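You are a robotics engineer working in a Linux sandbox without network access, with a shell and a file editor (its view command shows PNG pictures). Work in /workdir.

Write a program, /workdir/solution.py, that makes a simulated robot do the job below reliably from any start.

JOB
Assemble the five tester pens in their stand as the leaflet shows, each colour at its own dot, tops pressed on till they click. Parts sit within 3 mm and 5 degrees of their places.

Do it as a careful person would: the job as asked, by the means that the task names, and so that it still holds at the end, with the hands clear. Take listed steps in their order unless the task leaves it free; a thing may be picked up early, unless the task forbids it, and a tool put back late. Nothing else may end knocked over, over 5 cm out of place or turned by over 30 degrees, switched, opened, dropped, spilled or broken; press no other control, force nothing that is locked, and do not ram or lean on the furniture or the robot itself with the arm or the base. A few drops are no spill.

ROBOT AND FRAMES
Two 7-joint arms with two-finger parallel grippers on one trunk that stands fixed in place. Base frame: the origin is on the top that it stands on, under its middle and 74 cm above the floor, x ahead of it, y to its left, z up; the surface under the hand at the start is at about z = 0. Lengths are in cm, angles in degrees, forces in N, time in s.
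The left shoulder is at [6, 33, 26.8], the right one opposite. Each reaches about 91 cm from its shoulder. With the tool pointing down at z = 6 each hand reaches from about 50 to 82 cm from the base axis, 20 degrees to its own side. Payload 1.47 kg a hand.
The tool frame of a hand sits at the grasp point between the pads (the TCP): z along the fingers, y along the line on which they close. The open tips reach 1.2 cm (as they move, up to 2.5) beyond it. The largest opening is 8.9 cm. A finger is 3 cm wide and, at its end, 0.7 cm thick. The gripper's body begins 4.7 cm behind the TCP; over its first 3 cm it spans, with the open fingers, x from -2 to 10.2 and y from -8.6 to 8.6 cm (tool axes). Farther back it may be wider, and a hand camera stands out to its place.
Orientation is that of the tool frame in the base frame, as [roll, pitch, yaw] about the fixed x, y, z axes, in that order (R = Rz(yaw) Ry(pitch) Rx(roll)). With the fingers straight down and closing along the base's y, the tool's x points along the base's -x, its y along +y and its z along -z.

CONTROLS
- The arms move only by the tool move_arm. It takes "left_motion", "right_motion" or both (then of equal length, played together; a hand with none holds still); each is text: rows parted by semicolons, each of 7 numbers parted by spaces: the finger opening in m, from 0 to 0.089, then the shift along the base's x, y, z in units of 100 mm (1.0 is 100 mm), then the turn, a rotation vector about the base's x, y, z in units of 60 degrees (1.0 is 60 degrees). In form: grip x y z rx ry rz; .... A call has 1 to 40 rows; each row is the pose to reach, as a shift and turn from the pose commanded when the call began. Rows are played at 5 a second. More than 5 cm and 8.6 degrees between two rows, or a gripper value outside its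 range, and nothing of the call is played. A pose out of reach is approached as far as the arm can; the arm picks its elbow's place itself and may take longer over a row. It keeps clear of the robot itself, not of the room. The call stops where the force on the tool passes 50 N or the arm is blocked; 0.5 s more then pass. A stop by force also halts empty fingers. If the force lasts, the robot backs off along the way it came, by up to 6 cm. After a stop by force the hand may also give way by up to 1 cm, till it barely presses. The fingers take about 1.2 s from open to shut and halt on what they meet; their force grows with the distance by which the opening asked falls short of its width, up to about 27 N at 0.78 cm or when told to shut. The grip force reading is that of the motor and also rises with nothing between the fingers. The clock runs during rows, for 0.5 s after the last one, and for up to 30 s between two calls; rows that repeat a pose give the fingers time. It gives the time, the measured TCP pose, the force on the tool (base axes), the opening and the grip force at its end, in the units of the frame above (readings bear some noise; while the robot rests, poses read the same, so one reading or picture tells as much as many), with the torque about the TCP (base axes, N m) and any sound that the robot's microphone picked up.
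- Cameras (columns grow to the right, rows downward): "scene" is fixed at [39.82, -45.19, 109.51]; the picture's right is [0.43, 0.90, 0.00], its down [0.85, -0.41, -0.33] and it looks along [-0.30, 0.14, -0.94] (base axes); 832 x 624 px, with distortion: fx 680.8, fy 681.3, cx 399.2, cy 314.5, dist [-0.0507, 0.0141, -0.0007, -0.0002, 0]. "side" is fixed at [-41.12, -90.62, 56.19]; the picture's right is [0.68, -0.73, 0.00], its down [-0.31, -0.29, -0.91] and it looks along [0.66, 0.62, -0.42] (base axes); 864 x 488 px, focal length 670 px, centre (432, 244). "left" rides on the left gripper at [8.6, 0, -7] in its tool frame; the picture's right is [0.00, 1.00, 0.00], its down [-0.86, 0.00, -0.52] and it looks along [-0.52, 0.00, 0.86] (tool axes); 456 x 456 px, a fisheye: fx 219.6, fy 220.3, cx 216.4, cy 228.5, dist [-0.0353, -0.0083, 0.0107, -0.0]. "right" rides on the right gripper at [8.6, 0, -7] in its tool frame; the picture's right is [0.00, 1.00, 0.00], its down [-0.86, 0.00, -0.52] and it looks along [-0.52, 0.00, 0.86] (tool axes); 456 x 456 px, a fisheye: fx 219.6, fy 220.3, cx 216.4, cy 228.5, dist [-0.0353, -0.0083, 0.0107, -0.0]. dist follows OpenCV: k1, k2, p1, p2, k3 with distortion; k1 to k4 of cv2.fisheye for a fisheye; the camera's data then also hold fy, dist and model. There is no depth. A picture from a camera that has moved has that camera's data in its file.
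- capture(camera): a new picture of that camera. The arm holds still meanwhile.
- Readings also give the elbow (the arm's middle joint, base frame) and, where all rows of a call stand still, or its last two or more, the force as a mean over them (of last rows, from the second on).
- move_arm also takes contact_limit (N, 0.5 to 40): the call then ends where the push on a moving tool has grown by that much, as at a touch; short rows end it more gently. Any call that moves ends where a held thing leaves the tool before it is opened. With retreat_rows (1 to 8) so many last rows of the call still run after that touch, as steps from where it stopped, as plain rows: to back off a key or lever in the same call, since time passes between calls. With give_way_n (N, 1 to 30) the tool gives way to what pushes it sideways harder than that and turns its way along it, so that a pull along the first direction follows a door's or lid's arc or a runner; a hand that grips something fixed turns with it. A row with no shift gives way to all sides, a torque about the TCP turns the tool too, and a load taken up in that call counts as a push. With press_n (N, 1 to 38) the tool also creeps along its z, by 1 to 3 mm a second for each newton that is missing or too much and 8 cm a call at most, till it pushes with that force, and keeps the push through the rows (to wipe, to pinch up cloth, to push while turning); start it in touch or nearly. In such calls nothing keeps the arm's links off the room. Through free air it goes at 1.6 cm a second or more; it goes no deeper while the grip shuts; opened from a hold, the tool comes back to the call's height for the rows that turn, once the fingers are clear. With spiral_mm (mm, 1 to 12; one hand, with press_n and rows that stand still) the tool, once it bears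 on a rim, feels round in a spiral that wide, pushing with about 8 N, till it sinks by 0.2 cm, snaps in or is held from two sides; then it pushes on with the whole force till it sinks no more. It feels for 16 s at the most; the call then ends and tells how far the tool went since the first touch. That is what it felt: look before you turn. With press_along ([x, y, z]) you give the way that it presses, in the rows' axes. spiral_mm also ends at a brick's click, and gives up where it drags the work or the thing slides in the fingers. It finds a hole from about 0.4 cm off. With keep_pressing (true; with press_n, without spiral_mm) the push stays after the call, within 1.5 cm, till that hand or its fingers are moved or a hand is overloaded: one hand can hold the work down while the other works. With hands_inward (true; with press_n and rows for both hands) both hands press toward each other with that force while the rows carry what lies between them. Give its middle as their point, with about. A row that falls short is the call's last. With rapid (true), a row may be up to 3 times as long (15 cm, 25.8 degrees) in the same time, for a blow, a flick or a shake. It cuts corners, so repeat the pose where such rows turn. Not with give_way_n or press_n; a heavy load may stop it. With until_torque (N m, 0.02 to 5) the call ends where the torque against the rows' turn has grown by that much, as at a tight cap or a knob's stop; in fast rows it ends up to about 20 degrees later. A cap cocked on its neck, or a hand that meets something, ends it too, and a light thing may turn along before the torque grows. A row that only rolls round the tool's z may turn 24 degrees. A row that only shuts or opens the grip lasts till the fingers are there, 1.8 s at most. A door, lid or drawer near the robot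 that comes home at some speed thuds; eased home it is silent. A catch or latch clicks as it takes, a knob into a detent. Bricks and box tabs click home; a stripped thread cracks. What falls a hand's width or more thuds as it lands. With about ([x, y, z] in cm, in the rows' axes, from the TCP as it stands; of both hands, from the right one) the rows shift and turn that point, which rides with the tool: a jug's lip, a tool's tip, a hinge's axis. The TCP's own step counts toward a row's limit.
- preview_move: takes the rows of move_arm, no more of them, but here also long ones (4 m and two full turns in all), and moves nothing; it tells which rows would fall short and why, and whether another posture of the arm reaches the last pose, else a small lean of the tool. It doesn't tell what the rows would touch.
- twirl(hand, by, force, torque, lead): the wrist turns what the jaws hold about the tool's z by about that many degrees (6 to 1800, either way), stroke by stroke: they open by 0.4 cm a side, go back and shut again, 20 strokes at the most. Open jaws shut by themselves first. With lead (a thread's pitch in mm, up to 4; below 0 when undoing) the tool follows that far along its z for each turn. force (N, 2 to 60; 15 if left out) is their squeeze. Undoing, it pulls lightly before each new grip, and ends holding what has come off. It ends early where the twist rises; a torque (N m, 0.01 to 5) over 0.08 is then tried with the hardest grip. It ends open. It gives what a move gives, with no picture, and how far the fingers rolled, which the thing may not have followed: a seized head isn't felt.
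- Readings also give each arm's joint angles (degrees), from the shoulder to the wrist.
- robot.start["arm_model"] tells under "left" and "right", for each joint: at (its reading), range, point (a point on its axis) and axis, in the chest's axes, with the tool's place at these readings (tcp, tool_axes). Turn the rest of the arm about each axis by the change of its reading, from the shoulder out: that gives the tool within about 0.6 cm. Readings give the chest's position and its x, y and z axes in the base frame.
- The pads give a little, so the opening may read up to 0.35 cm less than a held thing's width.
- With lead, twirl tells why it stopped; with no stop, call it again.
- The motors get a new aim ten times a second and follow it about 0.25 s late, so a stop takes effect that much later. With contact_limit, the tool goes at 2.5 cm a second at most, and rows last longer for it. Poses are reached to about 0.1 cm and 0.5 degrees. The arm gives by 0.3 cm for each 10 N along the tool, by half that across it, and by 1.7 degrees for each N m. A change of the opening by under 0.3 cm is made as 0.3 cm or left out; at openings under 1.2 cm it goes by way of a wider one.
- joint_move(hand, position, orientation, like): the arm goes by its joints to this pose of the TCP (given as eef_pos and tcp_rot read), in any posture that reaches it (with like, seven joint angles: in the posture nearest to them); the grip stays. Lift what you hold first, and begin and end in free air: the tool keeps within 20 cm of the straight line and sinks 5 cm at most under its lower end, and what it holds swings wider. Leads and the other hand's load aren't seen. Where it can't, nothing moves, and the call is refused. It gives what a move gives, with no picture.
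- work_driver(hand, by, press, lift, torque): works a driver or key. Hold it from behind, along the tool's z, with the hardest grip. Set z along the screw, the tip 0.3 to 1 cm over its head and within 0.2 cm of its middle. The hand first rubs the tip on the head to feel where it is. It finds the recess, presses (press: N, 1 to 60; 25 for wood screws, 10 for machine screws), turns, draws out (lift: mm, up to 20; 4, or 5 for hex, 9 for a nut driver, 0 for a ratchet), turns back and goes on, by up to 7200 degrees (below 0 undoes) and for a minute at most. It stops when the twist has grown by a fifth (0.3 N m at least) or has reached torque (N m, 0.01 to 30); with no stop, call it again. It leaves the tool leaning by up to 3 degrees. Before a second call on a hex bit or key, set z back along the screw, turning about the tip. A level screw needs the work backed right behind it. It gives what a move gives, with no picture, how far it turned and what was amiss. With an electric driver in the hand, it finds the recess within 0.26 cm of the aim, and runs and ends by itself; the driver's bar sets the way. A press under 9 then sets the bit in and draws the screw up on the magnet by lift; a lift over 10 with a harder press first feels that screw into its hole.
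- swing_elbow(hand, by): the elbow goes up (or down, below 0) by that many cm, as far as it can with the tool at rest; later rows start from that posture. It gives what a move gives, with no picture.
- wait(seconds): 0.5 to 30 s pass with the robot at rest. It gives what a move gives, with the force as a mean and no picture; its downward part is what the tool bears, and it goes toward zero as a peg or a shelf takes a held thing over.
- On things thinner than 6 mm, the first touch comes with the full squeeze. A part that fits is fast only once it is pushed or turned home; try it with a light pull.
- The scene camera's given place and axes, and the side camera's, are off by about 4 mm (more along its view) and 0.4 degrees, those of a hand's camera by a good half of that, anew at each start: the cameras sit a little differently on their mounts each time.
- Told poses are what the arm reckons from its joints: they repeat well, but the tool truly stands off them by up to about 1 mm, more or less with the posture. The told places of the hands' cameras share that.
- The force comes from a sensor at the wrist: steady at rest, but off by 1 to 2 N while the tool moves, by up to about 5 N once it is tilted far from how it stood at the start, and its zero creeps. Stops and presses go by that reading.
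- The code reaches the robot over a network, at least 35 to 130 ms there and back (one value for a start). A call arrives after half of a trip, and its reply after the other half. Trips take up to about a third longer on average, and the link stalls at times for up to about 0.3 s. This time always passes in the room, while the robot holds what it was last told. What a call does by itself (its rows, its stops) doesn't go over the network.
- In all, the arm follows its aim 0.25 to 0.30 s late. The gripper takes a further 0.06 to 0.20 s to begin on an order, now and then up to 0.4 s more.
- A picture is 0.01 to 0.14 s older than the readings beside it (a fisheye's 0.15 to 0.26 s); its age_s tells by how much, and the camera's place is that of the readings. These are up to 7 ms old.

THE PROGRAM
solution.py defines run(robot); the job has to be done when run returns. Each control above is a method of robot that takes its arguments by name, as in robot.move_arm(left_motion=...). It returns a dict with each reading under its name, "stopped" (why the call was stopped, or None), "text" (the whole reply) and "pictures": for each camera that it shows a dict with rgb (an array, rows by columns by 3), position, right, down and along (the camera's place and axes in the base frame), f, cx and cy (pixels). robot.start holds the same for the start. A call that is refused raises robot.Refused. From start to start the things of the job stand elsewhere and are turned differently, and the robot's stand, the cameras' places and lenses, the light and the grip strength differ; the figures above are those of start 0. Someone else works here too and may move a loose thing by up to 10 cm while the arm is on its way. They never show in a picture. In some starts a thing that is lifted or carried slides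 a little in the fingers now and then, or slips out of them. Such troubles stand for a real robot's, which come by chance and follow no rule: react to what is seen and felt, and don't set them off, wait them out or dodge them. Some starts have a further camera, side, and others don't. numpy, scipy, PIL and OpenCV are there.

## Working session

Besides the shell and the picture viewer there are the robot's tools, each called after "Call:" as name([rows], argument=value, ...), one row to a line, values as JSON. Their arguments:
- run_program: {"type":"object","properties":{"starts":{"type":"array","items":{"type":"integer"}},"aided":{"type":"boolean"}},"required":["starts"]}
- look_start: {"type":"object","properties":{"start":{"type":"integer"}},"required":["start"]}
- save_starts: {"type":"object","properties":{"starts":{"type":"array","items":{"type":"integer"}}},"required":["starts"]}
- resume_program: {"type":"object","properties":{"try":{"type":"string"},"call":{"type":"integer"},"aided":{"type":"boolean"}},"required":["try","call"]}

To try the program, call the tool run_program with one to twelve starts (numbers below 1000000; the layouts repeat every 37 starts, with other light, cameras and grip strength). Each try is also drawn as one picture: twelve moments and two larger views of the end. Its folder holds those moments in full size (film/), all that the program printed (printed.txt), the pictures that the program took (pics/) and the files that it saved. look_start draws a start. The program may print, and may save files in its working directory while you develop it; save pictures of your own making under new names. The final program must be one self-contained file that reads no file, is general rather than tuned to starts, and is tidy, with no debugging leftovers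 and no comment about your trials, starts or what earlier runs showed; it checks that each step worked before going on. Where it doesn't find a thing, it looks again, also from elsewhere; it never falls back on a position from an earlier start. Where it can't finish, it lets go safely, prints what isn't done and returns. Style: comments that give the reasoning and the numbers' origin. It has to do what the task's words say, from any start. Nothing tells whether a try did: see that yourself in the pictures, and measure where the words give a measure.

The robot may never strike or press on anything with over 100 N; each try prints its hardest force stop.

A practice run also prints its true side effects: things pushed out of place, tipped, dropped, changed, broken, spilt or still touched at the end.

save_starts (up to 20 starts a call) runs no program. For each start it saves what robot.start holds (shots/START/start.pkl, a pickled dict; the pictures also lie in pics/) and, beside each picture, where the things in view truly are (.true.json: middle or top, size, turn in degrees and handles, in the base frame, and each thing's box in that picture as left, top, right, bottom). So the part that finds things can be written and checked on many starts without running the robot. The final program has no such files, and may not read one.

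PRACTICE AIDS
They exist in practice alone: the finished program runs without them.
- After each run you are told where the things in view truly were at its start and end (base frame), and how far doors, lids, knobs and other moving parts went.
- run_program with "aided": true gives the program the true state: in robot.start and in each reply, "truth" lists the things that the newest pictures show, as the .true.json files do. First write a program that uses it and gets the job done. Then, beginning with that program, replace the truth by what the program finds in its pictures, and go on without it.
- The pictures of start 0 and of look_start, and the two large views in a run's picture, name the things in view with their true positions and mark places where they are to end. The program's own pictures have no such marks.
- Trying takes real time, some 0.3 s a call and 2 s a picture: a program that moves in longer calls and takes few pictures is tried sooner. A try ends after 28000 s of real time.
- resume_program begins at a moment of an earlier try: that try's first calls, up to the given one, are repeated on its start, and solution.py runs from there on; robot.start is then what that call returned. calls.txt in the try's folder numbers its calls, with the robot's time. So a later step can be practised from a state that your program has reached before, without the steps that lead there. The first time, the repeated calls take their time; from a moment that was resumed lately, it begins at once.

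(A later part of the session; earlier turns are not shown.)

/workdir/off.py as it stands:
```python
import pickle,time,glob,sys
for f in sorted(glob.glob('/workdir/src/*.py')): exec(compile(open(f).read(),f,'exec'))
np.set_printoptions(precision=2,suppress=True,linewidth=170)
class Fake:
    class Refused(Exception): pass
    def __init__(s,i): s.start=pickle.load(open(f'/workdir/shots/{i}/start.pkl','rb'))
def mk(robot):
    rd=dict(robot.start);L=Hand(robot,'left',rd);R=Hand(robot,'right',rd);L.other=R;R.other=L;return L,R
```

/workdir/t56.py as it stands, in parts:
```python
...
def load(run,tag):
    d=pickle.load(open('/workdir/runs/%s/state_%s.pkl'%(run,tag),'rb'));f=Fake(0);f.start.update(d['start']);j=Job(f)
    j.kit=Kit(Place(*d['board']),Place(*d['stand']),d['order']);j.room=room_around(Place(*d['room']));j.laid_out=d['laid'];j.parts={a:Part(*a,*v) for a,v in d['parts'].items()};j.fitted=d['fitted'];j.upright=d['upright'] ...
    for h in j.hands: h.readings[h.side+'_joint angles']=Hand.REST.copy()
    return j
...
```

```bash
cd /workdir; cat src/85_job.py src/90_run.py; cat dbg.py inj.py
```

```text
# ---------------------------------------------------------------- the job

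# Where to feel next for an opening that was missed, in steps along the pads (x) and across them (y). The pads centre
# a part across themselves, so most of the doubt lies along them.
PROBES = ((0, 0), (1, 0), (-1, 0), (0.5, 0.85), (-0.5, -0.85), (-0.5, 0.85), (0.5, -0.85), (2, 0), (-2, 0),
          (1.5, 0.85), (-1.5, -0.85), (-1.5, 0.85), (1.5, -0.85), (0, 1.7), (0, -1.7), (3, 0), (-3, 0))
PROBE_STEP = {'barrel': 0.5, 'refill': 0.4, 'top': 0.28}
# Where the fingertips close on a pen without and with its top: the height over the stand, and its width there.
UPPER_END = {'barrel': (6.2, 1.16), 'top': (7.9, 1.3)}
# A part counts as proud from about half the height by which it can stick: a barrel 2.4 cm, a top 0.8 cm.
PROUD = {'barrel': 1.2, 'top': 0.45}
# A part is given up after so many failed steps, or after so many looks that found it sitting wrong.
PATIENCE, CHECKS = 8, 5


class Job(Handling):
    def __init__(self, robot):
        super().__init__(robot)
        self.clicked, self.confirmed, self.checks = set(), set(), collections.Counter()

    def feel(self, hand, rim, depth, step):
        """Lowers the held part from over the rim. Gives how deep its tip got and whether it touched anything."""
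        hand.aim(hand.held.tip, rim + 0.6 * UP)
        reply = hand.shift(-(depth + 0.6) * UP, step=step, contact_limit=2.5)
        self.check_grip(hand)
        return rim[2] - hand.load.tip[2], bool(reply['stopped'])

    def press(self, hand, key, forces):
        """Presses down with rising force until the part clicks home. A top takes about 14 N."""
        for force in forces:
            if 'snap' not in hand.heard:
                hand.shift(np.zeros(3), rest=8, press_n=force, press_along=[0, 0, -1])
        if 'snap' in hand.heard:
            self.clicked.add(key)
        # This takes the load off the arm, which has also given way sideways under it.
        hand.shift(0.6 * UP)

    def insert(self, hand):
        """Feels for the opening and takes the held part into it."""
        kind, colour = key = hand.held.key
        across = unit(hand.R[:, 1] * [1, 1, 0])
        steps = PROBE_STEP[kind] * np.array([np.cross(UP, across), across])
        for probe in PROBES:
            rim = self.kit.hole(colour) + RIM[kind] * UP + probe @ steps
            if kind == 'barrel':
                if self.feel(hand, rim, DEPTH[kind], 0.4)[0] > 0.9:
                    return
            elif kind == 'refill':
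                # Beside the barrel the refill would come down on the stand, 7.4 cm below the rim.
                if self.feel(hand, rim, DEPTH[kind], 0.4)[0] > 8:
                    return
            else:
                depth, touched = self.feel(hand, rim, DEPTH[kind] + 0.6, 0.1)
                if touched and depth > 0.35:
                    self.press(hand, key, (15, 19))
                    # A top that slides between the pads is pushed home later. One that bears the force without
                    # a click is askew, or beside a leaning barrel with its shoulder on the rim.
                    if key in self.clicked or rim[2] - hand.load.tip[2] > depth + 0.2:
                        return
                    break
            hand.shift((rim[2] + 0.6 - hand.load.tip[2]) * UP, step=1.5)
        self.upright.discard(colour)
        raise Trouble('the %s found no way in' % hand.held.name)

    def carry(self, hand, width):
        """Brings the held part over its place, and gives the tool's pose for it at full depth."""
        return self.visit(easiest(self.fittings(hand, hand.held, width)), 'stand with the ' + hand.held.name)[1]

    def fit(self, key, bound):
        kind, colour = key
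        option = self.plan(self.parts[key], square_holds(self.parts[key]), self.on_to_stand, bound)
        if not option:
            return False
        hand, width = option.hand, option.hold.width
        self.take(option)
        goal = self.carry(hand, width)
        if not self.unmoved(self.stand_in(hand.look())):
            self.find_stand_again([hand])
            goal = self.carry(hand, width)
        hand.reach(goal.position + (DEPTH[kind] + 0.6) * UP, goal.R, contact_limit=6)
        self.insert(hand)
        if kind == 'barrel':
            # Its shoulder catches on the hole's edge while it is gripped; it slides home between loosened pads.
            hand.set_opening(width + 0.3)
        self.let_go(hand, self.kit.fitted(*key), width + 0.8, 7)
        self.fitted.add(key)
        self.unsure.discard(key)
        if kind == 'refill':
            # It hardly shows through the barrel; the depth that it was felt to reach has to do.
            self.confirmed.add(key)
        elif kind == 'top' and key not in self.clicked:
            self.confirm(key)
        return True

    def confirm(self, key):
        """Looks whether all fitted parts of this one's kind sit right. One that stands proud or hasn't clicked is
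        pushed home. A pen is stood straight if its top seems off by half of the 0.3 cm allowed; a little more is
        put down to the camera each time that this has been done. Little shows of a barrel in its hole, so where
        the pictures don't tell, the fingers feel for it."""
        keys = [other for other in PARTS if other[0] == key[0] and other in self.fitted]
        self.checks.update(set(keys) - self.confirmed)
        views, top = self.pen_views(), key[0] == 'top'
        if len(views) < 2:
            self.find_stand_again()
            raise Trouble('the pens do not show plainly')
        self.confirmed.difference_update(keys)
        for key, offset in [(key, self.off_seat(key, views)) for key in keys]:
            proud = offset is not None and (offset[2] > PROUD[key[0]] or top and key not in self.clicked)
            askew = offset is None or top and (proud or np.hypot(*offset[:2]) > 0.11 + 0.04 * self.checks[key])
            if proud:
                self.push_home(key)
            if askew:
                self.straighten(key)
            if not (askew if top else proud):
                self.confirmed.add(key)
        return True

    def from_above(self, colour, height, sides, opening):
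        """Brings a hand over a pen, for its fingertips to come straight down to that height over the stand."""
        position = self.kit.hole(colour) + (height + finger_reach(opening)) * UP
        holds = [Hold(None, position, tool_axes(-UP, side), opening, opening, 0) for side in sides]
        return self.visit(easiest(self.options(self.hands, holds, 5, self.obstacles(*pen(colour)))), colour + ' pen')

    def push_home(self, key):
        """Presses a part into its seat with the shut fingertips, for when it stuck or slid between the pads."""
        kind, colour = key
        hand, hold = self.from_above(colour, SEAT[kind] + SHAPES[kind][-1][1] + 2.5, heading(np.arange(4) * 90), 0)
        hand.heard = ''
        self.lower(hand, hold)
        if hand.shift(-2.8 * UP, step=0.2, contact_limit=2.5)['stopped']:
            self.press(hand, key, (16, 22) if kind == 'top' else (5,))
        hand.shift(5 * UP)

    def straighten(self, key):
        """A barrel may lean by 5 degrees in its hole, 0.8 cm at the rim, and is too clear to see which way.
        Closing the fingers on its rim or its top, across the row and then along it, stands it up."""
        kind, colour = key
        height, width = UPPER_END[kind]
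        for side in self.kit.stand.axes.T[1::-1]:
            hand, hold = self.from_above(colour, height, (side, -side), width + 2.1)
            self.lower(hand, hold)
            hand.set_opening(width - 0.4)
            found = hand.width > width - 0.25
            hand.set_opening(width + 1)
            hand.shift(5 * UP)
            if not found:
                if not self.find_stand_again():
                    for record in (self.fitted, self.confirmed, self.clicked):
                        record.discard(key)
                    self.last_seen[key] = self.parts.pop(key).centre
                raise Trouble('the fingers missed the %s %s' % key[::-1])
        self.upright.add(colour)
        return True

    def recover(self):
        """Gets the hands clear and empty. What a hand holds goes back where it was or else to a free spot; for a top
        that lay, perhaps propped on something, the free spot is better."""
        for hand in self.hands:
            if hand.position[2] < 20:
                hand.shift(min(20 - hand.position[2], HOVER) * UP, contact_limit=8)
            lay = hand.held and hand.held.kind == 'top' and not self.taken.part.upright
            for release in ((self.lay_down, self.put_back) if lay else (self.put_back, self.lay_down)) * 2:
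                try:
                    self.check_grip(hand)
                    if hand.held:
                        release(hand)
                except Trouble as trouble:
                    print('Setback:', trouble)

    def pending(self):
        """The parts to fit, or else to check, next: all barrels, then all refills, then all tops, as the leaflet
        has it. The row is filled from its right end, where the barrels' holds leave the least choice."""
        colours = self.kit.order[::-1]
        for kind in SHAPES:
            keys = [(kind, colour) for colour in colours]
            unchecked = self.fitted - self.confirmed if kind in UPPER_END else ()
            todo = ([key for key in keys if key not in self.fitted and self.setbacks[key] < PATIENCE]
                    or [key for key in keys if key in unchecked and self.checks[key] < CHECKS])
            if todo:
                return sorted(todo, key=lambda key: int(self.setbacks[key]))
            colours = [key[1] for key in keys if key in self.fitted]
        return []

    def steps(self, todo):
        """What could be done next, in order of preference. Parts that can be taken as they lie go first, which
        makes room for the rest."""
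        if todo[0] in self.fitted:
            yield self.confirm, todo[0]
        if self.doubtful:
            yield lambda key: self.review() or True, todo[0]
        for key in todo[::-1]:
            if key[0] != 'barrel' and key[1] not in self.upright:
                yield lambda key: self.straighten(('barrel', key[1])), key
        for key in todo:
            if key in self.unsure or key not in self.parts:
                yield lambda key: self.inspect(key) or True, key
        sure_fit, any_fit, sure_move, any_move = (functools.partial(step, bound=bound)
                                                  for step in (self.fit, self.move_out) for bound in (9, 30))
        near, far = (functools.partial(self.slide_board, within=cm, pushes=n) for cm, n in ((15, 1), (24, 3)))
        # Only a top that lies where it was found stands to gain from being moved first. A top makes its pen taller,
        # so it waits while another lies at the foot of that pen.
        awkward = [key for key in todo if key[0] == 'top' and key not in self.laid_out]
        ready = [key for key in todo if key[0] != 'top' or set(self.lying_near(self.kit.hole(key[1]), 7)) <= {key}]
        for step, keys in ((any_fit, [key for key in ready if key not in awkward]), (sure_fit, ready),
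                           (sure_move, awkward), (near, awkward), (self.sweep, awkward), (any_fit, ready),
                           (any_move, awkward), (far, awkward), (any_fit, todo), (any_move, todo), (far, todo)):
            yield from ((step, key) for key in keys)

    def advance(self, todo):
        for step, key in self.steps(todo):
            self.aimed, self.prospects = [], {}
            try:
                if step(key):
                    self.setbacks[key] += 0.25 * (key not in self.fitted and bool(self.aimed))
                    return
            except Trouble as trouble:
                print('Setback:', trouble)
                self.setbacks[key] += 1
                self.shunned += self.aimed
                self.unsure.add(key)
                self.laid_out.discard(key)
                self.recover()
                return
        self.setbacks.update(todo * 2)
        self.unsure.update(todo)

    def work(self):
        for _ in range(3):
            try:
                self.survey()
            except Trouble as trouble:
                print('Setback:', trouble)
            else:
                while self.pending():
                    self.advance(self.pending())
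                return

    def leave(self):
        """Opens the fingers low over the table if a part could not be set down, and draws both arms back."""
        for hand in self.hands:
            if hand.held:
                hand.shift(-min(hand.position[2], 24) * UP, step=0.7, contact_limit=2.5)
                self.let_go(hand, hand.load, hand.width + 1, HOVER)
            if not hand.parked:
                hand.travel(Hand.REST, self.obstacles())
def run(robot):
    job = Job(robot)
    for stage in (job.work, job.leave):
        try:
            stage()
        except Exception as trouble:  # Whatever went wrong, the hands still have to let go and draw back.
            print('Stopped:', trouble)
    missing = ['%s %s' % key[::-1] for key in PARTS if key not in job.confirmed]
    print('Not known to sit right: ' + ', '.join(missing) if missing else 'All five pens are assembled.')
import pickle,time,traceback,inspect
np.set_printoptions(precision=2,suppress=True,linewidth=170)
class Spy:
    def __init__(s,r): s.r=r; s.start=r.start; s.Refused=r.Refused; s.log=[]; s.n=0; s.truth={}; s.v=False; s.last=None; s.all=[]
    def __getattr__(s,name):
        def f(**k):
            s.n+=1
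            try: L=getattr(s.r,name)(**k)
            except s.r.Refused as e:
                h=[h for h in JOB.hands if h.side==k.get('hand')]
                s.all.append('#%d REFUSED %s %s'%(s.n,np.round(k.get('like',0)),e));print('  #%d'%s.n,'REFUSED',k.get('hand'),'' if h else str(e)[:150]);raise
            if name=='capture': s.truth={t['name'].replace('pen ','').replace('bare ',''):t for t in L.get('truth',[])}
            elif name!='wait':
                h=k.get('hand') or ('left' if 'left_motion' in k else 'right')
                ex=[l for l in L['text'].split('\n') if not l.startswith(('left_','right_','chest','time','head','left joints','right joints'))]
                s.last=' '.join(map(str,['  #%d'%s.n,name[:4],h[0],L[h+'_eef_pos'],'F',L[h+'_force'],'w',L[h+'_width'],[e[:110] for e in ex]]))
                s.all.append(s.last+' '+inspect.stack()[2].function+' '+inspect.stack()[3].function+' '+str(L[h+'_joint angles']))
                if name=='joint_move' and np.abs(np.array(L[h+'_joint angles'])-k['like']).max()>25: print('  #%d other posture'%s.n,np.round(k['like']),np.round(L[h+'_joint angles']))
                if s.v or [l for l in ex if l!='heard: snap' and 'changed by as much' not in l]: print(s.last)
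            return L
        return f
def wrap(cls,name,after=None,before=None):
    old=getattr(cls,name)
    def f(self,*a,**k):
        if before: before(self,*a,**k)
        r=old(self,*a,**k)
        if after: after(self,r,*a,**k)
        return r
    setattr(cls,name,f)
def off(part):
    t=SPY.truth.get(part.name)
    return '?' if t is None else '%s tilt %d'%(np.array(t['centre'])-part.centre,t['tilt'])
def on_look(hand,view):
    tag=inspect.stack()[2].function
    SPY.log.append(dict(n=SPY.n,tag=tag,side=hand.side,picture=view.picture,position=hand.position,R=hand.R,width=hand.width,mount=hand.mount,white=hand.white,truth=SPY.truth,held=hand.held and (hand.held.key,hand.held.tip,hand.held.axis),
       parts={k:(p.tip,p.axis) for k,p in JOB.parts.items()},cur=CUR[0],order=JOB.kit and JOB.kit.order,kit=JOB.kit and (JOB.kit.board.origin.copy(),JOB.kit.board.yaw,JOB.kit.stand.origin.copy(),JOB.kit.stand.yaw)))
    if hand.held:
        t=SPY.truth.get(hand.held.name)
        if t:
            e=(np.array(t['centre'])-hand.load.centre)@hand.R
            if np.linalg.norm(e)>.33 or abs(t['tilt']-np.degrees(np.arccos(abs(hand.load.axis[2]))))>3 and abs(t['tilt']-90)>6: print('  #%d'%SPY.n,'HELD off',hand.held.name,e,'tilt',t['tilt'])
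    for k in JOB.fitted:
        p=JOB.parts[k];t=SPY.truth.get(p.name)
        if t and k[0]=='top' and not JOB.doubtful:
            bad=t['tilt']>1 or np.linalg.norm(np.array(t['centre'])-p.centre)>.33
            if bad!=(k in BAD): BAD.symmetric_difference_update([k]);print('  #%d'%SPY.n,'LEANS' if bad else 'straight',p.name,off(p))
CUR=[None];BAD=set();BEFORE={}
def on_take(job,o,**k):
    p=o.hold.part;CUR[0]=p.key;t=SPY.truth.get(p.name)
    if p.kind!='barrel' and not p.upright and (p.kind!='top' or o.effort>9 or t and np.linalg.norm(t['centre']-p.centre)>.3): print('#%d'%SPY.n,'take',*p.key,o.hand.side[0],np.array(o.hold.style),'c%.1f/%.0f'%(o.hold.cost,o.effort),'op %.1f'%o.hold.opening,off(p))
def on_glance(j,r,hand,p):
    t=SPY.truth.get(p.name)
    if r is None or t and np.linalg.norm(t['centre']-r.centre)>.3: print('  #%d GLANCE'%SPY.n,p.name,r and r.centre-p.centre,off(r or p))
def on_update(j,r,views,keys,*_):
    for k in keys:
        a,b=BEFORE.get(k),j.parts.get(k)
        if a and b is None: print('  #%d LOST'%SPY.n,*k)
        elif a and len(BEFORE)>5 and SPY.truth.get(b.name) and np.linalg.norm(SPY.truth[b.name]['centre']-b.centre)>.35: print('  #%d WRONG'%SPY.n,*k,off(b))
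def on_off(j,r,k,views):
    t=SPY.truth.get('%s %s'%k[::-1]);tr=t and np.array(t['centre'])-j.kit.fitted(*k).centre
    if (r is None or abs(r[2])>.3 or np.linalg.norm(r[:2])>.15) if k[0]=='top' else (r is not None and r[2]>.8 or len(views)<3): print('  #%d seat'%SPY.n,*k,len(views),r,'true',tr)
def on_advance(j,todo):
    dump(j,todo[0][0])
    if todo[0][0]=='top' or sum(j.setbacks.values())>=1: dump(j,str(SPY.n))
def hooks():
    wrap(Hand,'look',on_look);wrap(Job,'take',before=on_take);wrap(Job,'glance',on_glance)
    wrap(Job,'feel',lambda j,r,*a:FEEL.append('%.2f%s'%(r[0],'*' if r[1] else '')))
    wrap(Job,'insert',lambda j,r,*a:len(FEEL)>1 and print('  #%d feel'%SPY.n,CUR[0],*FEEL),lambda *a:FEEL.clear())
    wrap(Job,'press',lambda j,r,h,k,*a:k in j.clicked or print('  #%d NO SNAP'%SPY.n,CUR[0],*FEEL))
    wrap(Job,'survey',lambda j,r:len(j.parts)<15 and print('#%d'%SPY.n,'survey misses',[k for k in PARTS if k not in j.parts]))
    #wrap(Job,'find_stand_again',lambda j,r,*a:j.doubtful and print('  STAND',j.kit.stand.origin,'%.1f'%j.kit.stand.yaw,'board',j.kit.board.origin,'%.1f'%j.kit.board.yaw))
    wrap(Job,'off_seat',on_off)
    wrap(Job,'straighten',before=lambda j,k:k[0]=='top' and print('  #%d straighten'%SPY.n,*k))
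    for n in ('search','push_home'): wrap(Job,n,before=lambda j,k,n=n:print('  #%d'%SPY.n,n,*k))
    wrap(Job,'update',on_update,lambda j,*a:(BEFORE.clear(),BEFORE.update(j.parts)))
    wrap(Job,'advance',before=on_advance)
    wrap(Job,'push',lambda j,r,o,way,f:print('#%d'%SPY.n,'push',o.hand.side[0],np.array(o.hold.style),way[:2],'f',f,'c%.1f'%o.cost,'gone %.1f'%r))
    wrap(Job,'recover',before=lambda j:print(SPY.last[:90]))
    wrap(Job,'review',lambda j,r:print('  #%d review'%SPY.n,'stand',j.kit.stand.origin,'%.1f'%j.kit.stand.yaw,'board',j.kit.board.origin,'%.1f'%j.kit.board.yaw))
DUMPED=set()
def dump(j,tag):
    if tag in DUMPED: return
    DUMPED.add(tag)
    k=j.kit
    pickle.dump(dict(n=SPY.n,laid=j.laid_out,room=(j.room[0].zones[2].centre+39.7*j.room[0].zones[2].axes[:,0],bearing(j.room[0].zones[2].axes[:,0])),board=(k.board.origin,k.board.yaw),stand=(k.stand.origin,k.stand.yaw),order=k.order,parts={a:(p.tip,p.axis) for a,p in j.parts.items()},fitted=j.fitted,confirmed=j.confirmed,clicked=j.clicked,upright=j.upright,unsure=j.unsure,slid=j.slides,home=j.board_home,sob=(j.stand_on_board.origin,j.stand_on_board.yaw),doubtful=j.doubtful,last_seen=j.last_seen,
      hands=[(h.mount,h.white,h.opening) for h in j.hands],start={a:SPY.start[a] for a in ('arm_model','chest position')}),open('state_%s.pkl'%tag,'wb'))
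def restore(robot,path):
    global SPY,JOB
    d=pickle.load(open(path,'rb'));SPY=Spy(robot);SPY.n=d['n'];SPY.start=dict(robot.start,**d['start']);hooks();j=JOB=Job(SPY)
    j.kit=Kit(Place(*d['board']),Place(*d['stand']),d['order']);j.room=room_around(Place(*d.get('room',d['board'])));j.laid_out=d.get('laid',set());j.parts={a:Part(*a,*v) for a,v in d['parts'].items()};j.fitted=d['fitted'];j.upright=d['upright'];j.confirmed=d.get('confirmed',{k for k in j.fitted if k[0]!='top'});j.clicked=d.get('clicked',set(j.fitted));j.unsure=d.get('unsure',set(j.parts)-j.fitted);j.slides=int(d.get('slid',0));j.board_home=d.get('home',d['board'][0]);j.stand_on_board=Place(*d.get('sob',d['stand']));j.doubtful=d.get('doubtful',False);j.last_seen=d.get('last_seen',{})
    for h,(m,w,o) in zip(j.hands,d['hands']): h.mount,h.white,h.opening=m,w,o
    return j
def finish(f):
    try: f()
    except Exception: print(traceback.format_exc()[-900:])
    try: JOB.leave()
    except Exception: print(traceback.format_exc()[-500:])
    print('END missing',[k for k in PARTS if k not in JOB.confirmed],'n',SPY.n,'cpu %d'%time.process_time())
    pickle.dump(SPY.log,open('log.pkl','wb'));open('all.txt','w').write('\n'.join(SPY.all))
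FEEL=[]
def run(robot):
    global SPY,JOB
    SPY=Spy(robot);hooks();JOB=Job(SPY)
    finish(JOB.work)
RNG=np.random.default_rng();DROP={'barrel':RNG.integers(1,6),'refill':RNG.integers(1,6)};LEGS=[None]
def inj_take(j,r,o,**k):
    kind=o.hold.part.kind
    if kind in DROP:
        DROP[kind]-=1
        if DROP[kind]==0: LEGS[0]=RNG.integers(1,3)
def inj_step(h,r,q):
    if LEGS[0] and h.held:
        LEGS[0]-=1
        if LEGS[0]==0: drop(h)
def drop(h):
    LEGS[0]=None;o=h.opening;print('#%d DROP'%SPY.n,h.held.name,h.load.centre);h.set_opening(h.width+.8);h.set_opening(o);raise Trouble('dropped')
def inj_ins(j,h):
    if LEGS[0]: drop(h)
def found(j,r,k):
    t=SPY.truth.get('%s %s'%k[::-1]);print('  found',*k,j.parts[k].centre,j.parts[k].axis,t and (t['centre'],t['tilt']))
wrap(Job,'take',inj_take);wrap(Hand,'joint_step',inj_step);wrap(Job,'insert',before=inj_ins);wrap(Job,'search',found)
wrap(Job,'take',before=lambda j,o,**k:o.hold.part.kind!='top' and j.setbacks[o.hold.part.key]>=1 and print('#%d take'%SPY.n,o.hold.part.name,o.hand.side[0],np.array(o.hold.style),k,off(o.hold.part)))
_p=Job.pending
Job.pending=lambda j:[k for k in _p(j) if k[0]!='top']
```

```bash
cd /workdir; cat t56.py t31.py t23.py; ls runs | tail -12; ls runs/050_start148 runs/050_start153 runs/050_start162 | head -120 | tr '\n' ' '
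```

```text
from off import *
def load(run,tag):
    d=pickle.load(open('/workdir/runs/%s/state_%s.pkl'%(run,tag),'rb'));f=Fake(0);f.start.update(d['start']);j=Job(f)
    j.kit=Kit(Place(*d['board']),Place(*d['stand']),d['order']);j.room=room_around(Place(*d['room']));j.laid_out=d['laid'];j.parts={a:Part(*a,*v) for a,v in d['parts'].items()};j.fitted=d['fitted'];j.upright=d['upright'];j.board_home=d['home']
    for h in j.hands: h.readings[h.side+'_joint angles']=Hand.REST.copy()
    return j
if __name__=='__main__':
    j=load('049_start142',656);p=j.parts['top','blue'];print(p.centre,p.axis,j.kit.stand.origin)
    solids=j.around(p,p.key)
    for g in by_style(square_holds(p)):
        h=g[0];cl=clear_holds([h],solids)
        st=standing_holds(h.held,j.kit.hole('blue')+6.6*UP,h.width);so=j.obstacles(p.key,*j.fitted.intersection(pen('blue')));c2=clear_holds(st,so)
        print(h.style,len(cl),len(c2),[(hd.side,len(j.options([hd],cl,HOVER,solids)),len(j.fittings(hd,h.held,h.width))) for hd in j.hands])
from t23 import *
import sys,copy
def bench(e):
    j=Job.__new__(Job);j.kit=e['K'];j.parts={k:Part(*k,*v) for k,v in e['parts'].items()};j.hands=[];return j
def offs(j,key,views,align=True):
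    if align:
        vs=[]
        for v in views:
            s=j.stand_in(v);v=copy.copy(v)
            if s: v.place=v.place+j.kit.stand.origin-s.origin
            else: print('no stand')
            vs.append(v)
        views=vs
    seat,solids=j.kit.fitted(*key),j.things(*pen(key[1]))
    sp=(.3,.3,.3 if len(views)>1 else 0,0,0,0)
    fits=[fit_part(views,seat.placed(seat.tip+r*UP,UP),solids,sp) for r in (0,1.2,2.4)]
    sc=[likeness(views,f,solids) or 0 for f in fits]
    return fits[int(np.argmax(sc))].tip-seat.tip,np.array(sc)
if __name__=='__main__':
  for run in sys.argv[1:]:
    E=views_of(run,lambda e:e['tag']=='fit' and not e['held'])
    for e in E:
        j=bench(e);key=e['cur'];t=e['truth'].get('%s %s'%key[::-1]);b=e['truth'].get('%s barrel'%key[1])
        print(run,e['n'],key,*offs(j,key,[e['view']]),offs(j,key,[e['view']],False)[0][:2],'true',t and np.array(t['centre'])-j.kit.fitted(*key).centre,t and t['tilt'])
from t14 import *
def views_of(run,f=lambda e:True):
    out=[]
    for e in pickle.load(open('/workdir/runs/%s/log.pkl'%run,'rb')):
        if f(e):
            e['view']=View(e['picture'],gripper_outline(e['position'],e['R'],e['width']),e['mount'],e['white'])
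            if e['kit']: e['K']=Kit(Place(*e['kit'][:2]),Place(*e['kit'][2:]),e['order'])
            out.append(e)
    return out
def draw(e,S=2,crop=None):
    v=e['view'];im=cv2.resize(np.ascontiguousarray(e['picture']['rgb'][...,::-1]),None,fx=S,fy=S,interpolation=cv2.INTER_CUBIC)
    for b in e['K'].wood+[e['K'].holder,e['K'].plate]:
        c=np.array([(1,1),(1,-1),(-1,-1),(-1,1),(1,1)])
        P=np.concatenate([b.centre+np.linspace(np.append(a,1)*b.half,np.append(d,1)*b.half,30)@b.axes.T for a,d in zip(c,c[1:])])
        for p in ((v.project(P[v.sees(P)])+.5)*S).astype(int): cv2.circle(im,p.tolist(),1,(255,0,255),-1)
    for k,(t,a) in e['parts'].items():
        P=Part(*k,t,a);P=P.at(np.array([0,P.length]))
        if v.sees(P).any() and k[0]=='top':
            p=((v.project(P)+.5)*S).astype(int);cv2.line(im,p[0].tolist(),p[1].tolist(),(255,255,0),1);cv2.circle(im,p[1].tolist(),3,(255,255,0),1)
    cv2.putText(im,'%d %s'%(e['n'],e['tag']),(4,16),0,.6,(0,255,255))
    return im
if __name__=='__main__':
    ns=[int(a) for a in sys.argv[2:]]
    cv2.imwrite('v/a.png',np.hstack([draw(e) for e in views_of(sys.argv[1],lambda e:e['n'] in ns)]))
049_start138
049_start140
049_start142
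049_start145
049_start146
049_start147
050_start148
050_start150
050_start153
050_start155
050_start160
050_start162
runs/050_start148: all.txt calls.txt film film.png log.pkl pics printed.txt solution.py state_112.pkl state_115.pkl state_121.pkl state_141.pkl state_150.pkl state_153.pkl state_159.pkl state_162.pkl state_174.pkl state_178.pkl state_184.pkl state_187.pkl state_194.pkl state_197.pkl state_206.pkl state_209.pkl state_216.pkl state_219.pkl state_225.pkl state_228.pkl state_230.pkl state_232.pkl state_261.pkl state_276.pkl state_291.pkl state_308.pkl state_318.pkl state_334.pkl state_351.pkl state_362.pkl state_365.pkl state_385.pkl state_389.pkl state_barrel.pkl state_refill.pkl  runs/050_start153: all.txt calls.txt film film.png log.pkl pics printed.txt solution.py state_116.pkl state_119.pkl state_125.pkl state_143.pkl state_163.pkl state_177.pkl state_180.pkl state_198.pkl state_209.pkl state_225.pkl state_240.pkl state_254.pkl state_274.pkl state_288.pkl state_304.pkl state_310.pkl state_327.pkl state_348.pkl state_367.pkl state_385.pkl state_393.pkl state_436.pkl state_454.pkl state_462.pkl state_496.pkl state_511.pkl state_514.pkl state_516.pkl state_barrel.pkl state_refill.pkl  runs/050_start162: all.txt calls.txt film film.png log.pkl pics printed.txt solution.py state_1046.pkl state_1159.pkl state_120.pkl state_1280.pkl state_1396.pkl state_1589.pkl state_1709.pkl state_1729.pkl state_1749.pkl state_361.pkl state_470.pkl state_480.pkl state_502.pkl state_521.pkl state_532.pkl state_536.pkl state_544.pkl state_547.pkl state_556.pkl state_559.pkl state_567.pkl state_570.pkl state_580.pkl state_591.pkl state_607.pkl state_621.pkl 
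```

```bash
cd /workdir; for s in 148 153 162; do echo == $s; cut -c1-170 runs/050_start$s/printed.txt | head -45; done
```

```text
== 148
#109 DROP red barrel [21.02  1.6  12.28]
Setback: dropped
  #111 move l [22.33, 2.4, 14.04] F [-0.6, 0.3, -0.6] w 0.36 []
Setback: the red barrel slipped from the fingers
  #115 search barrel red
  found barrel red [20.1   2.5   1.52] [0.37 0.93 0.  ] ([20.1, 2.6, 3.3], 84)
  #121 WRONG barrel red [-0.    0.19  1.78] tilt 84
Setback: the fingers met something on their way down
  #149 move l [23.26, 7.39, 6.21] F [0.5, 0.6, 0.8] w 2.28 ['stopped in row 4 (left hand):
#153 take black barrel l [30.   7.3 -1. ] {} [ 0.13 -0.12 -0.02] tilt 90
Setback: the fingers met something on their way down
  #158 move l [23.14, 7.55, 6.3] F [-0.3, 0.0, -0.4] w 2.28 ['stopped in row 3 (left hand)
#162 take black barrel r [10.   7.7  1. ] {} [ 0.16 -0.08 -0.02] tilt 90
  #169 GLANCE black barrel [-0.26 -0.02  0.  ] [ 0.42 -0.06 -0.02] tilt 90
Setback: the fingers met something on their way down
  #173 move r [22.32, 7.53, 6.63] F [0.2, -1.1, 0.6] w 2.2 ['stopped in row 3 (right hand)
#178 take black barrel r [10.   7.7  1. ] {} [ 0.19  0.02 -0.02] tilt 90
  #181 GLANCE black barrel [-0.25  0.08  0.  ] [ 0.44 -0.06 -0.02] tilt 90
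Setback: the fingers met something on their way down
  #183 move r [22.21, 7.52, 6.65] F [0.6, -1.0, 0.2] w 2.2 ['stopped in row 3 (right hand)
#187 take black barrel r [10.   7.7  1. ] {} [ 0.19  0.03 -0.02] tilt 90
  #191 GLANCE black barrel [-0.24  0.07  0.  ] [ 0.43 -0.04 -0.02] tilt 90
Setback: the fingers met something on their way down
  #193 move r [22.18, 7.5, 6.66] F [0.8, -0.7, 0.4] w 2.2 ['stopped in row 3 (right hand):
#197 take black barrel r [25.   7.4 -1. ] {} [ 0.21  0.03 -0.02] tilt 90
Setback: the fingers met something on their way down
  #205 move r [22.89, 7.39, 6.4] F [0.6, -0.9, 0.8] w 2.2 ['stopped in row 4 (right hand):
#209 take black barrel r [25.   7.4 -1. ] {} [ 0.23  0.04 -0.02] tilt 90
Setback: the fingers met something on their way down
  #215 move r [22.91, 7.42, 6.41] F [0.4, -1.1, 1.0] w 2.2 ['stopped in row 4 (right hand)
#219 take black barrel r [25.   7.4 -1. ] {} [ 0.24  0.02 -0.02] tilt 90
Setback: the fingers met something on their way down
  #224 move r [22.88, 7.37, 6.42] F [0.5, -1.3, 1.3] w 2.2 ['stopped in row 4 (right hand)
  #228 WRONG barrel red [0.14 0.24 1.78] tilt 84
  #230 WRONG barrel red [0.13 0.24 1.78] tilt 84
  #232 WRONG barrel red [0.13 0.24 1.78] tilt 84
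#306 DROP orange refill [ 28.98 -35.88  18.58]
  #307 move r [29.36, -36.75, 24.7] F [0.3, -0.6, -0.4] w 1.41 ['heard: thud']
Setback: dropped
  #308 move r [29.37, -36.75, 24.7] F [0.3, -0.6, -0.5] w 0.0 []
Setback: the orange refill slipped from the fingers
  #308 search refill orange
  found refill orange [ 34.63 -35.39   0.77] [-0.99  0.11  0.12] ([34.2, -35.2, 0.8], 83)
  #318 WRONG refill orange [-0.35  0.14  0.03] tilt 83
#351 take refill orange r [10.  -0.1] c2.4/5 op 2.1 [-0.35  0.14  0.03] tilt 83
== 153
  #71 HELD off orange barrel [-0.34  0.02 -0.16] tilt 0
  #95 HELD off green barrel [-0.33  0.06 -0.01] tilt 1
#113 DROP red barrel [29.26 10.93  9.88]
Setback: dropped
  #115 move l [29.49, 9.74, 11.92] F [-0.3, -0.1, -0.3] w 0.41 []
Setback: the red barrel slipped from the fingers
  #119 search barrel red
  found barrel red [33.88 11.51  1.93] [ 0.97  0.06 -0.24] ([34.0, 11.6, 1.9], 104)
#163 take red barrel l [6.  0.1] {'loosely': True} [ 0.06  0.05 -0.03] tilt 104
#180 take red barrel l [30.   7.3 -1. ] {} [0.08 0.13 0.  ] tilt 90
#301 DROP orange refill [ 27.41 -41.34  13.37]
Setback: dropped
  #303 move r [28.16, -41.88, 19.78] F [0.3, -0.6, 0.1] w 0.0 []
Setback: the orange refill slipped from the fingers
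  #304 search refill orange
  found refill orange [ 25.09 -41.71   1.18] [ 0.1 -1.   0. ] ([25.1, -42.0, 1.2], 90)
#393 push r [  5.  24. -90. -40.] [4.6 0. ] f 15 c3.2 gone 4.4
  #412 other posture [  30.  -55.  -19.  127.   50.  -40. -117.] [  0. -49. -18. 134.  16. -27. -68.]
  #421 other posture [ 58. -53.   8. 125. 124.   4. -76.] [ 33. -46.  -2. 132. -65. -40. 112.]
  #436 WRONG refill orange [ 3.6  -0.27  0.02] tilt 90
  #436 review stand [ 27.95 -14.53   5.87] 3.1 board [ 28.96 -14.46   0.88] 3.2
#462 push r [  5.  24. -90.  25.] [2.89 0.16] f 15 c5.3 gone 2.5
  #496 review stand [ 29.59 -14.2    5.87] 5.3 board [ 30.57 -14.09   0.88] 5.4
END missing [('refill', 'orange'), ('top', 'black'), ('top', 'blue'), ('top', 'red'), ('top', 'green'), ('top', 'orange')] n 518 cpu 84
== 162
#117 DROP red barrel [31.57  5.5  16.86]
Setback: dropped
  #119 move l [29.79, 4.73, 18.19] F [0.8, -0.8, 0.9] w 0.37 []
Setback: the red barrel slipped from the fingers
  #120 search barrel red
  found barrel red [ 24.8  -29.92   1.56] [ 0.24 -0.97  0.  ] ([31.7, 5.6, 7.4], 0)
  #255 LOST barrel red
  #255 search barrel red
Setback: the red barrel is not to be seen
  #358 join l [30.26, 45.83, 18.66] F [0.1, 0.2, 0.0] w 0.37 []
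  #361 search barrel red
Setback: the red barrel is not to be seen
  #467 join l [29.98, 47.54, 18.77] F [0.6, 0.0, -0.1] w 0.37 []
  #470 search barrel red
  found barrel red [ 25.63 -25.58   2.86] [0.33 0.9  0.28] ([31.7, 5.6, 7.4], 0)
  #480 WRONG barrel red [ 6.33 32.33  4.54] tilt 0
#521 take red barrel l [40.  11.3 -1. ] {} [ 6.33 32.33  4.54] tilt 0
  #527 GLANCE red barrel [ 0.03 -0.02  0.  ] [ 6.3  32.35  4.54] tilt 0
Setback: the fingers closed to 0.4 cm on the red barrel
  #531 move l [27.64, -22.16, 6.18] F [0.2, 0.1, -0.6] w 2.2 []
  #536 WRONG barrel red [ 6.32 32.39  4.54] tilt 0
#536 take red barrel l [40.  11.3 -1. ] {} [ 6.32 32.39  4.54] tilt 0
  #539 GLANCE red barrel [ 0.   -0.02  0.  ] [ 6.32 32.41  4.54] tilt 0
Setback: the fingers closed to 0.4 cm on the red barrel
  #543 move l [27.73, -22.19, 6.05] F [0.4, 0.2, -0.6] w 2.2 []
  #547 WRONG barrel red [ 6.34 32.45  4.54] tilt 0
#547 take red barrel l [40.  11.3 -1. ] {} [ 6.34 32.45  4.54] tilt 0
  #550 GLANCE red barrel [0.03 0.01 0.  ] [ 6.31 32.44  4.54] tilt 0
Setback: the fingers closed to 0.4 cm on the red barrel
  #555 move l [27.75, -22.21, 6.06] F [0.4, 0.2, -0.3] w 2.2 []
  #559 WRONG barrel red [ 6.32 32.46  4.54] tilt 0
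#559 take red barrel l [25.   7.4 -1. ] {} [ 6.32 32.46  4.54] tilt 0
  #562 GLANCE red barrel [-0.   -0.04  0.  ] [ 6.33 32.5   4.54] tilt 0
Setback: the fingers closed to 0.4 cm on the red barrel
  #566 move l [25.57, -26.46, 5.55] F [0.5, 0.2, -0.3] w 2.2 []
  #570 WRONG barrel red [ 6.35 32.5   4.54] tilt 0
#570 take red barrel l [25.   7.4  1. ] {} [ 6.35 32.5   4.54] tilt 0
  #574 GLANCE red barrel [0.23 0.54 0.  ] [ 6.12 31.95  4.54] tilt 0
Setback: the fingers closed to 0.4 cm on the red barrel
  #579 move l [25.78, -25.88, 5.49] F [0.1, 0.1, 0.2] w 2.23 []
#659 DROP orange refill [ 35.53 -23.01  18.08]
Setback: dropped
  #661 move l [35.58, -22.81, 24.46] F [0.0, 0.0, -0.2] w 0.0 []
Setback: the orange refill slipped from the fingers
  #661 search refill orange
```

```bash
cd /workdir; cut -c1-170 runs/050_start162/printed.txt | tail -n +45; cat off.py t14.py | head -80; python3 - <<'P'
import pickle
L=pickle.load(open('runs/050_start162/log.pkl','rb'))
print([(e['n'],e['tag']) for e in L if 650<e['n']<800])
P
```

```text
  #661 search refill orange
  found refill orange [ 29.62 -21.41   2.38] [ 0.8  -0.56 -0.22] ([28.7, -20.9, 2.8], 90)
  #735 LOST refill orange
  #735 search refill orange
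  found refill orange [ 29.62 -21.43   2.38] [ 0.8  -0.56 -0.22] ([28.7, -20.9, 2.8], 90)
  #808 LOST refill orange
  #808 search refill orange
Setback: the orange refill is not to be seen
  #923 join l [30.24, 45.86, 18.65] F [-0.1, 0.3, -0.3] w 0.0 []
  #926 search refill orange
Setback: the orange refill is not to be seen
  #1043 join l [30.22, 45.85, 18.7] F [0.3, -0.3, 0.7] w 0.0 []
  #1046 search refill orange
Setback: the orange refill is not to be seen
  #1156 join l [30.24, 45.79, 18.7] F [0.4, 0.0, 0.8] w 0.0 []
  #1159 search refill orange
Setback: the orange refill is not to be seen
  #1277 join l [30.24, 45.8, 18.61] F [0.1, -0.2, 1.1] w 0.0 []
  #1280 search refill orange
Setback: the orange refill is not to be seen
  #1393 join l [30.21, 45.79, 18.69] F [0.6, -0.5, 1.1] w 0.0 []
  #1396 search refill orange
  found refill orange [ 29.63 -21.39   2.38] [ 0.79 -0.56 -0.22] ([28.7, -20.9, 2.8], 90)
  #1468 LOST refill orange
  #1468 search refill orange
Setback: the orange refill is not to be seen
  #1586 join l [30.24, 45.86, 18.64] F [0.2, -1.0, 0.8] w 0.0 []
  #1589 search refill orange
Setback: the orange refill is not to be seen
  #1706 join l [30.17, 45.81, 18.65] F [0.8, -0.8, 0.8] w 0.0 []
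END missing [('barrel', 'red'), ('refill', 'red'), ('refill', 'orange'), ('top', 'black'), ('top', 'blue'), ('top', 'red'), ('top', 'green'), ('top', 'orange')] n 1775 cp
import pickle,time,glob,sys
for f in sorted(glob.glob('/workdir/src/*.py')): exec(compile(open(f).read(),f,'exec'))
np.set_printoptions(precision=2,suppress=True,linewidth=170)
class Fake:
    class Refused(Exception): pass
    def __init__(s,i): s.start=pickle.load(open(f'/workdir/shots/{i}/start.pkl','rb'))
def mk(robot):
    rd=dict(robot.start);L=Hand(robot,'left',rd);R=Hand(robot,'right',rd);L.other=R;R.other=L;return L,R
from tw import *
def mkjob(i,flip=1):
    Sx,Sy,fix,parts=world(i)
    job=Job(Fake(i));job.kit=kit=Kit(Place([Sx+1,Sy,.9],0),Place([Sx,Sy,5.9],0),list(COLOURS));job.room=room_around(kit.board);job.board_home=kit.board.origin
    for h in job.hands: h.readings[h.side+'_joint angles']=Hand.REST.copy()
    job.hands[1].readings['right_joint angles']=Hand.REST+[0,20,0,0,0,0,0]
    for c in COLOURS:
        for k in ('barrel','refill'): job.parts[k,c]=kit.fitted(k,c);job.fitted.add((k,c))
        p=parts['top',c]
        job.parts['top',c]=p if p.upright else kit.lying('top',c,p.centre,bearing(p.axis*flip))
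    return job
WAY=[0]
def dry(job):
    log=[]
    def push(option,way,force):
        WAY[0]=way
        log.append('%s %.0f,%.0f c%.1f'%(option.hand.side[0],*way[:2],option.cost));return np.linalg.norm(way)
    job.push=push;return log
if __name__=='__main__':
  for i in [int(a) for a in sys.argv[2:]] or range(int(sys.argv[1]),37,2):
    job=mkjob(i);out=[];t=time.time();log=dry(job);job.upright=set(COLOURS)
    def mk(f,tag):
        def g(k,bound):
            p=job.parts[k]
            r=(tag=='S' or not p.upright) and (job.prospects.clear() or job.plan(p,f(p),job.on_to_stand if tag=='S' else job.on_to_spot,bound))
            if r:
                if not p.upright and (tag=='L' or k not in job.laid_out): out.append('%s:%s%s%s%.1f/%.0f'%(k[1][:3],tag,'e' if r.hold.width>3 else '','<' if r.hand.side=='left' else '',r.hold.cost,r.effort))
                if tag=='S': job.parts[k]=job.kit.fitted(*k);job.fitted.add(k)
                else: job.laid_out.add(k);e=job.placing(r.hand,r.hold.held,r.hold.R,r.hold.width);job.parts[k]=e.hold.part;out[-1]+='>%.0f'%e.cost
            return bool(r)
        return g
    job.fit,job.move_out=mk(square_holds,'S'),mk(loose_holds,'L')
    for n in range(20):
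        job.confirmed=set(job.fitted);todo=job.pending();job.unsure=set()
        if not todo: break
        for step,k in job.steps(todo):
            m=len(log)
            if step(k): break
        else: break
        if len(log)>m:
            out.append('[%s %s %s]'%('SLIDE' if job.doubtful else 'sweep',k[1][:3],log[-1]))
        if job.doubtful:
            job.doubtful=False;d=WAY[0]*(1-.6/np.linalg.norm(WAY[0]));B=job.kit.board;piv=B.at(np.array([0,48,0]));d=d*.88
            a=np.degrees(d[0]/74);T=turn(UP,a);d=d*[0,1,0]
            mv=lambda p:piv+T@(p-piv)+d
            job.kit.board=Place(mv(B.origin),B.yaw+a);job.kit.stand=Place(mv(job.kit.stand.origin),job.kit.stand.yaw+a)
            job.parts={b:p.placed(mv(p.tip),p.axis) if p.upright else job.kit.lying(*b,mv(p.centre),bearing(T@p.axis)) for b,p in job.parts.items()}
    print(i,*out,'STUCK' if todo else '',*[k[1] for k in todo],'%.0fs'%(time.time()-t),flush=True)
[(654, 'glance'), (664, 'look_at'), (668, 'look_at'), (671, 'look_at'), (674, 'look_at'), (677, 'look_at'), (680, 'look_at'), (684, 'look_at'), (688, 'look_at'), (692, 'look_at'), (696, 'look_at'), (699, 'look_at'), (702, 'look_at'), (705, 'look_at'), (709, 'look_at'), (714, 'look_at'), (720, 'look_at'), (723, 'look_at'), (726, 'look_at'), (730, 'look_at'), (735, 'look_at'), (738, 'look_at'), (741, 'look_at'), (744, 'look_at'), (747, 'look_at'), (751, 'look_at'), (755, 'look_at'), (759, 'look_at'), (763, 'look_at'), (768, 'look_at'), (773, 'look_at'), (776, 'look_at'), (779, 'look_at'), (782, 'look_at'), (785, 'look_at'), (790, 'look_at'), (795, 'look_at'), (798, 'look_at')]
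```

```bash
cd /workdir; OMP_NUM_THREADS=1 python3 t23.py 050_start162 664 735
```

```text
(no output)
```

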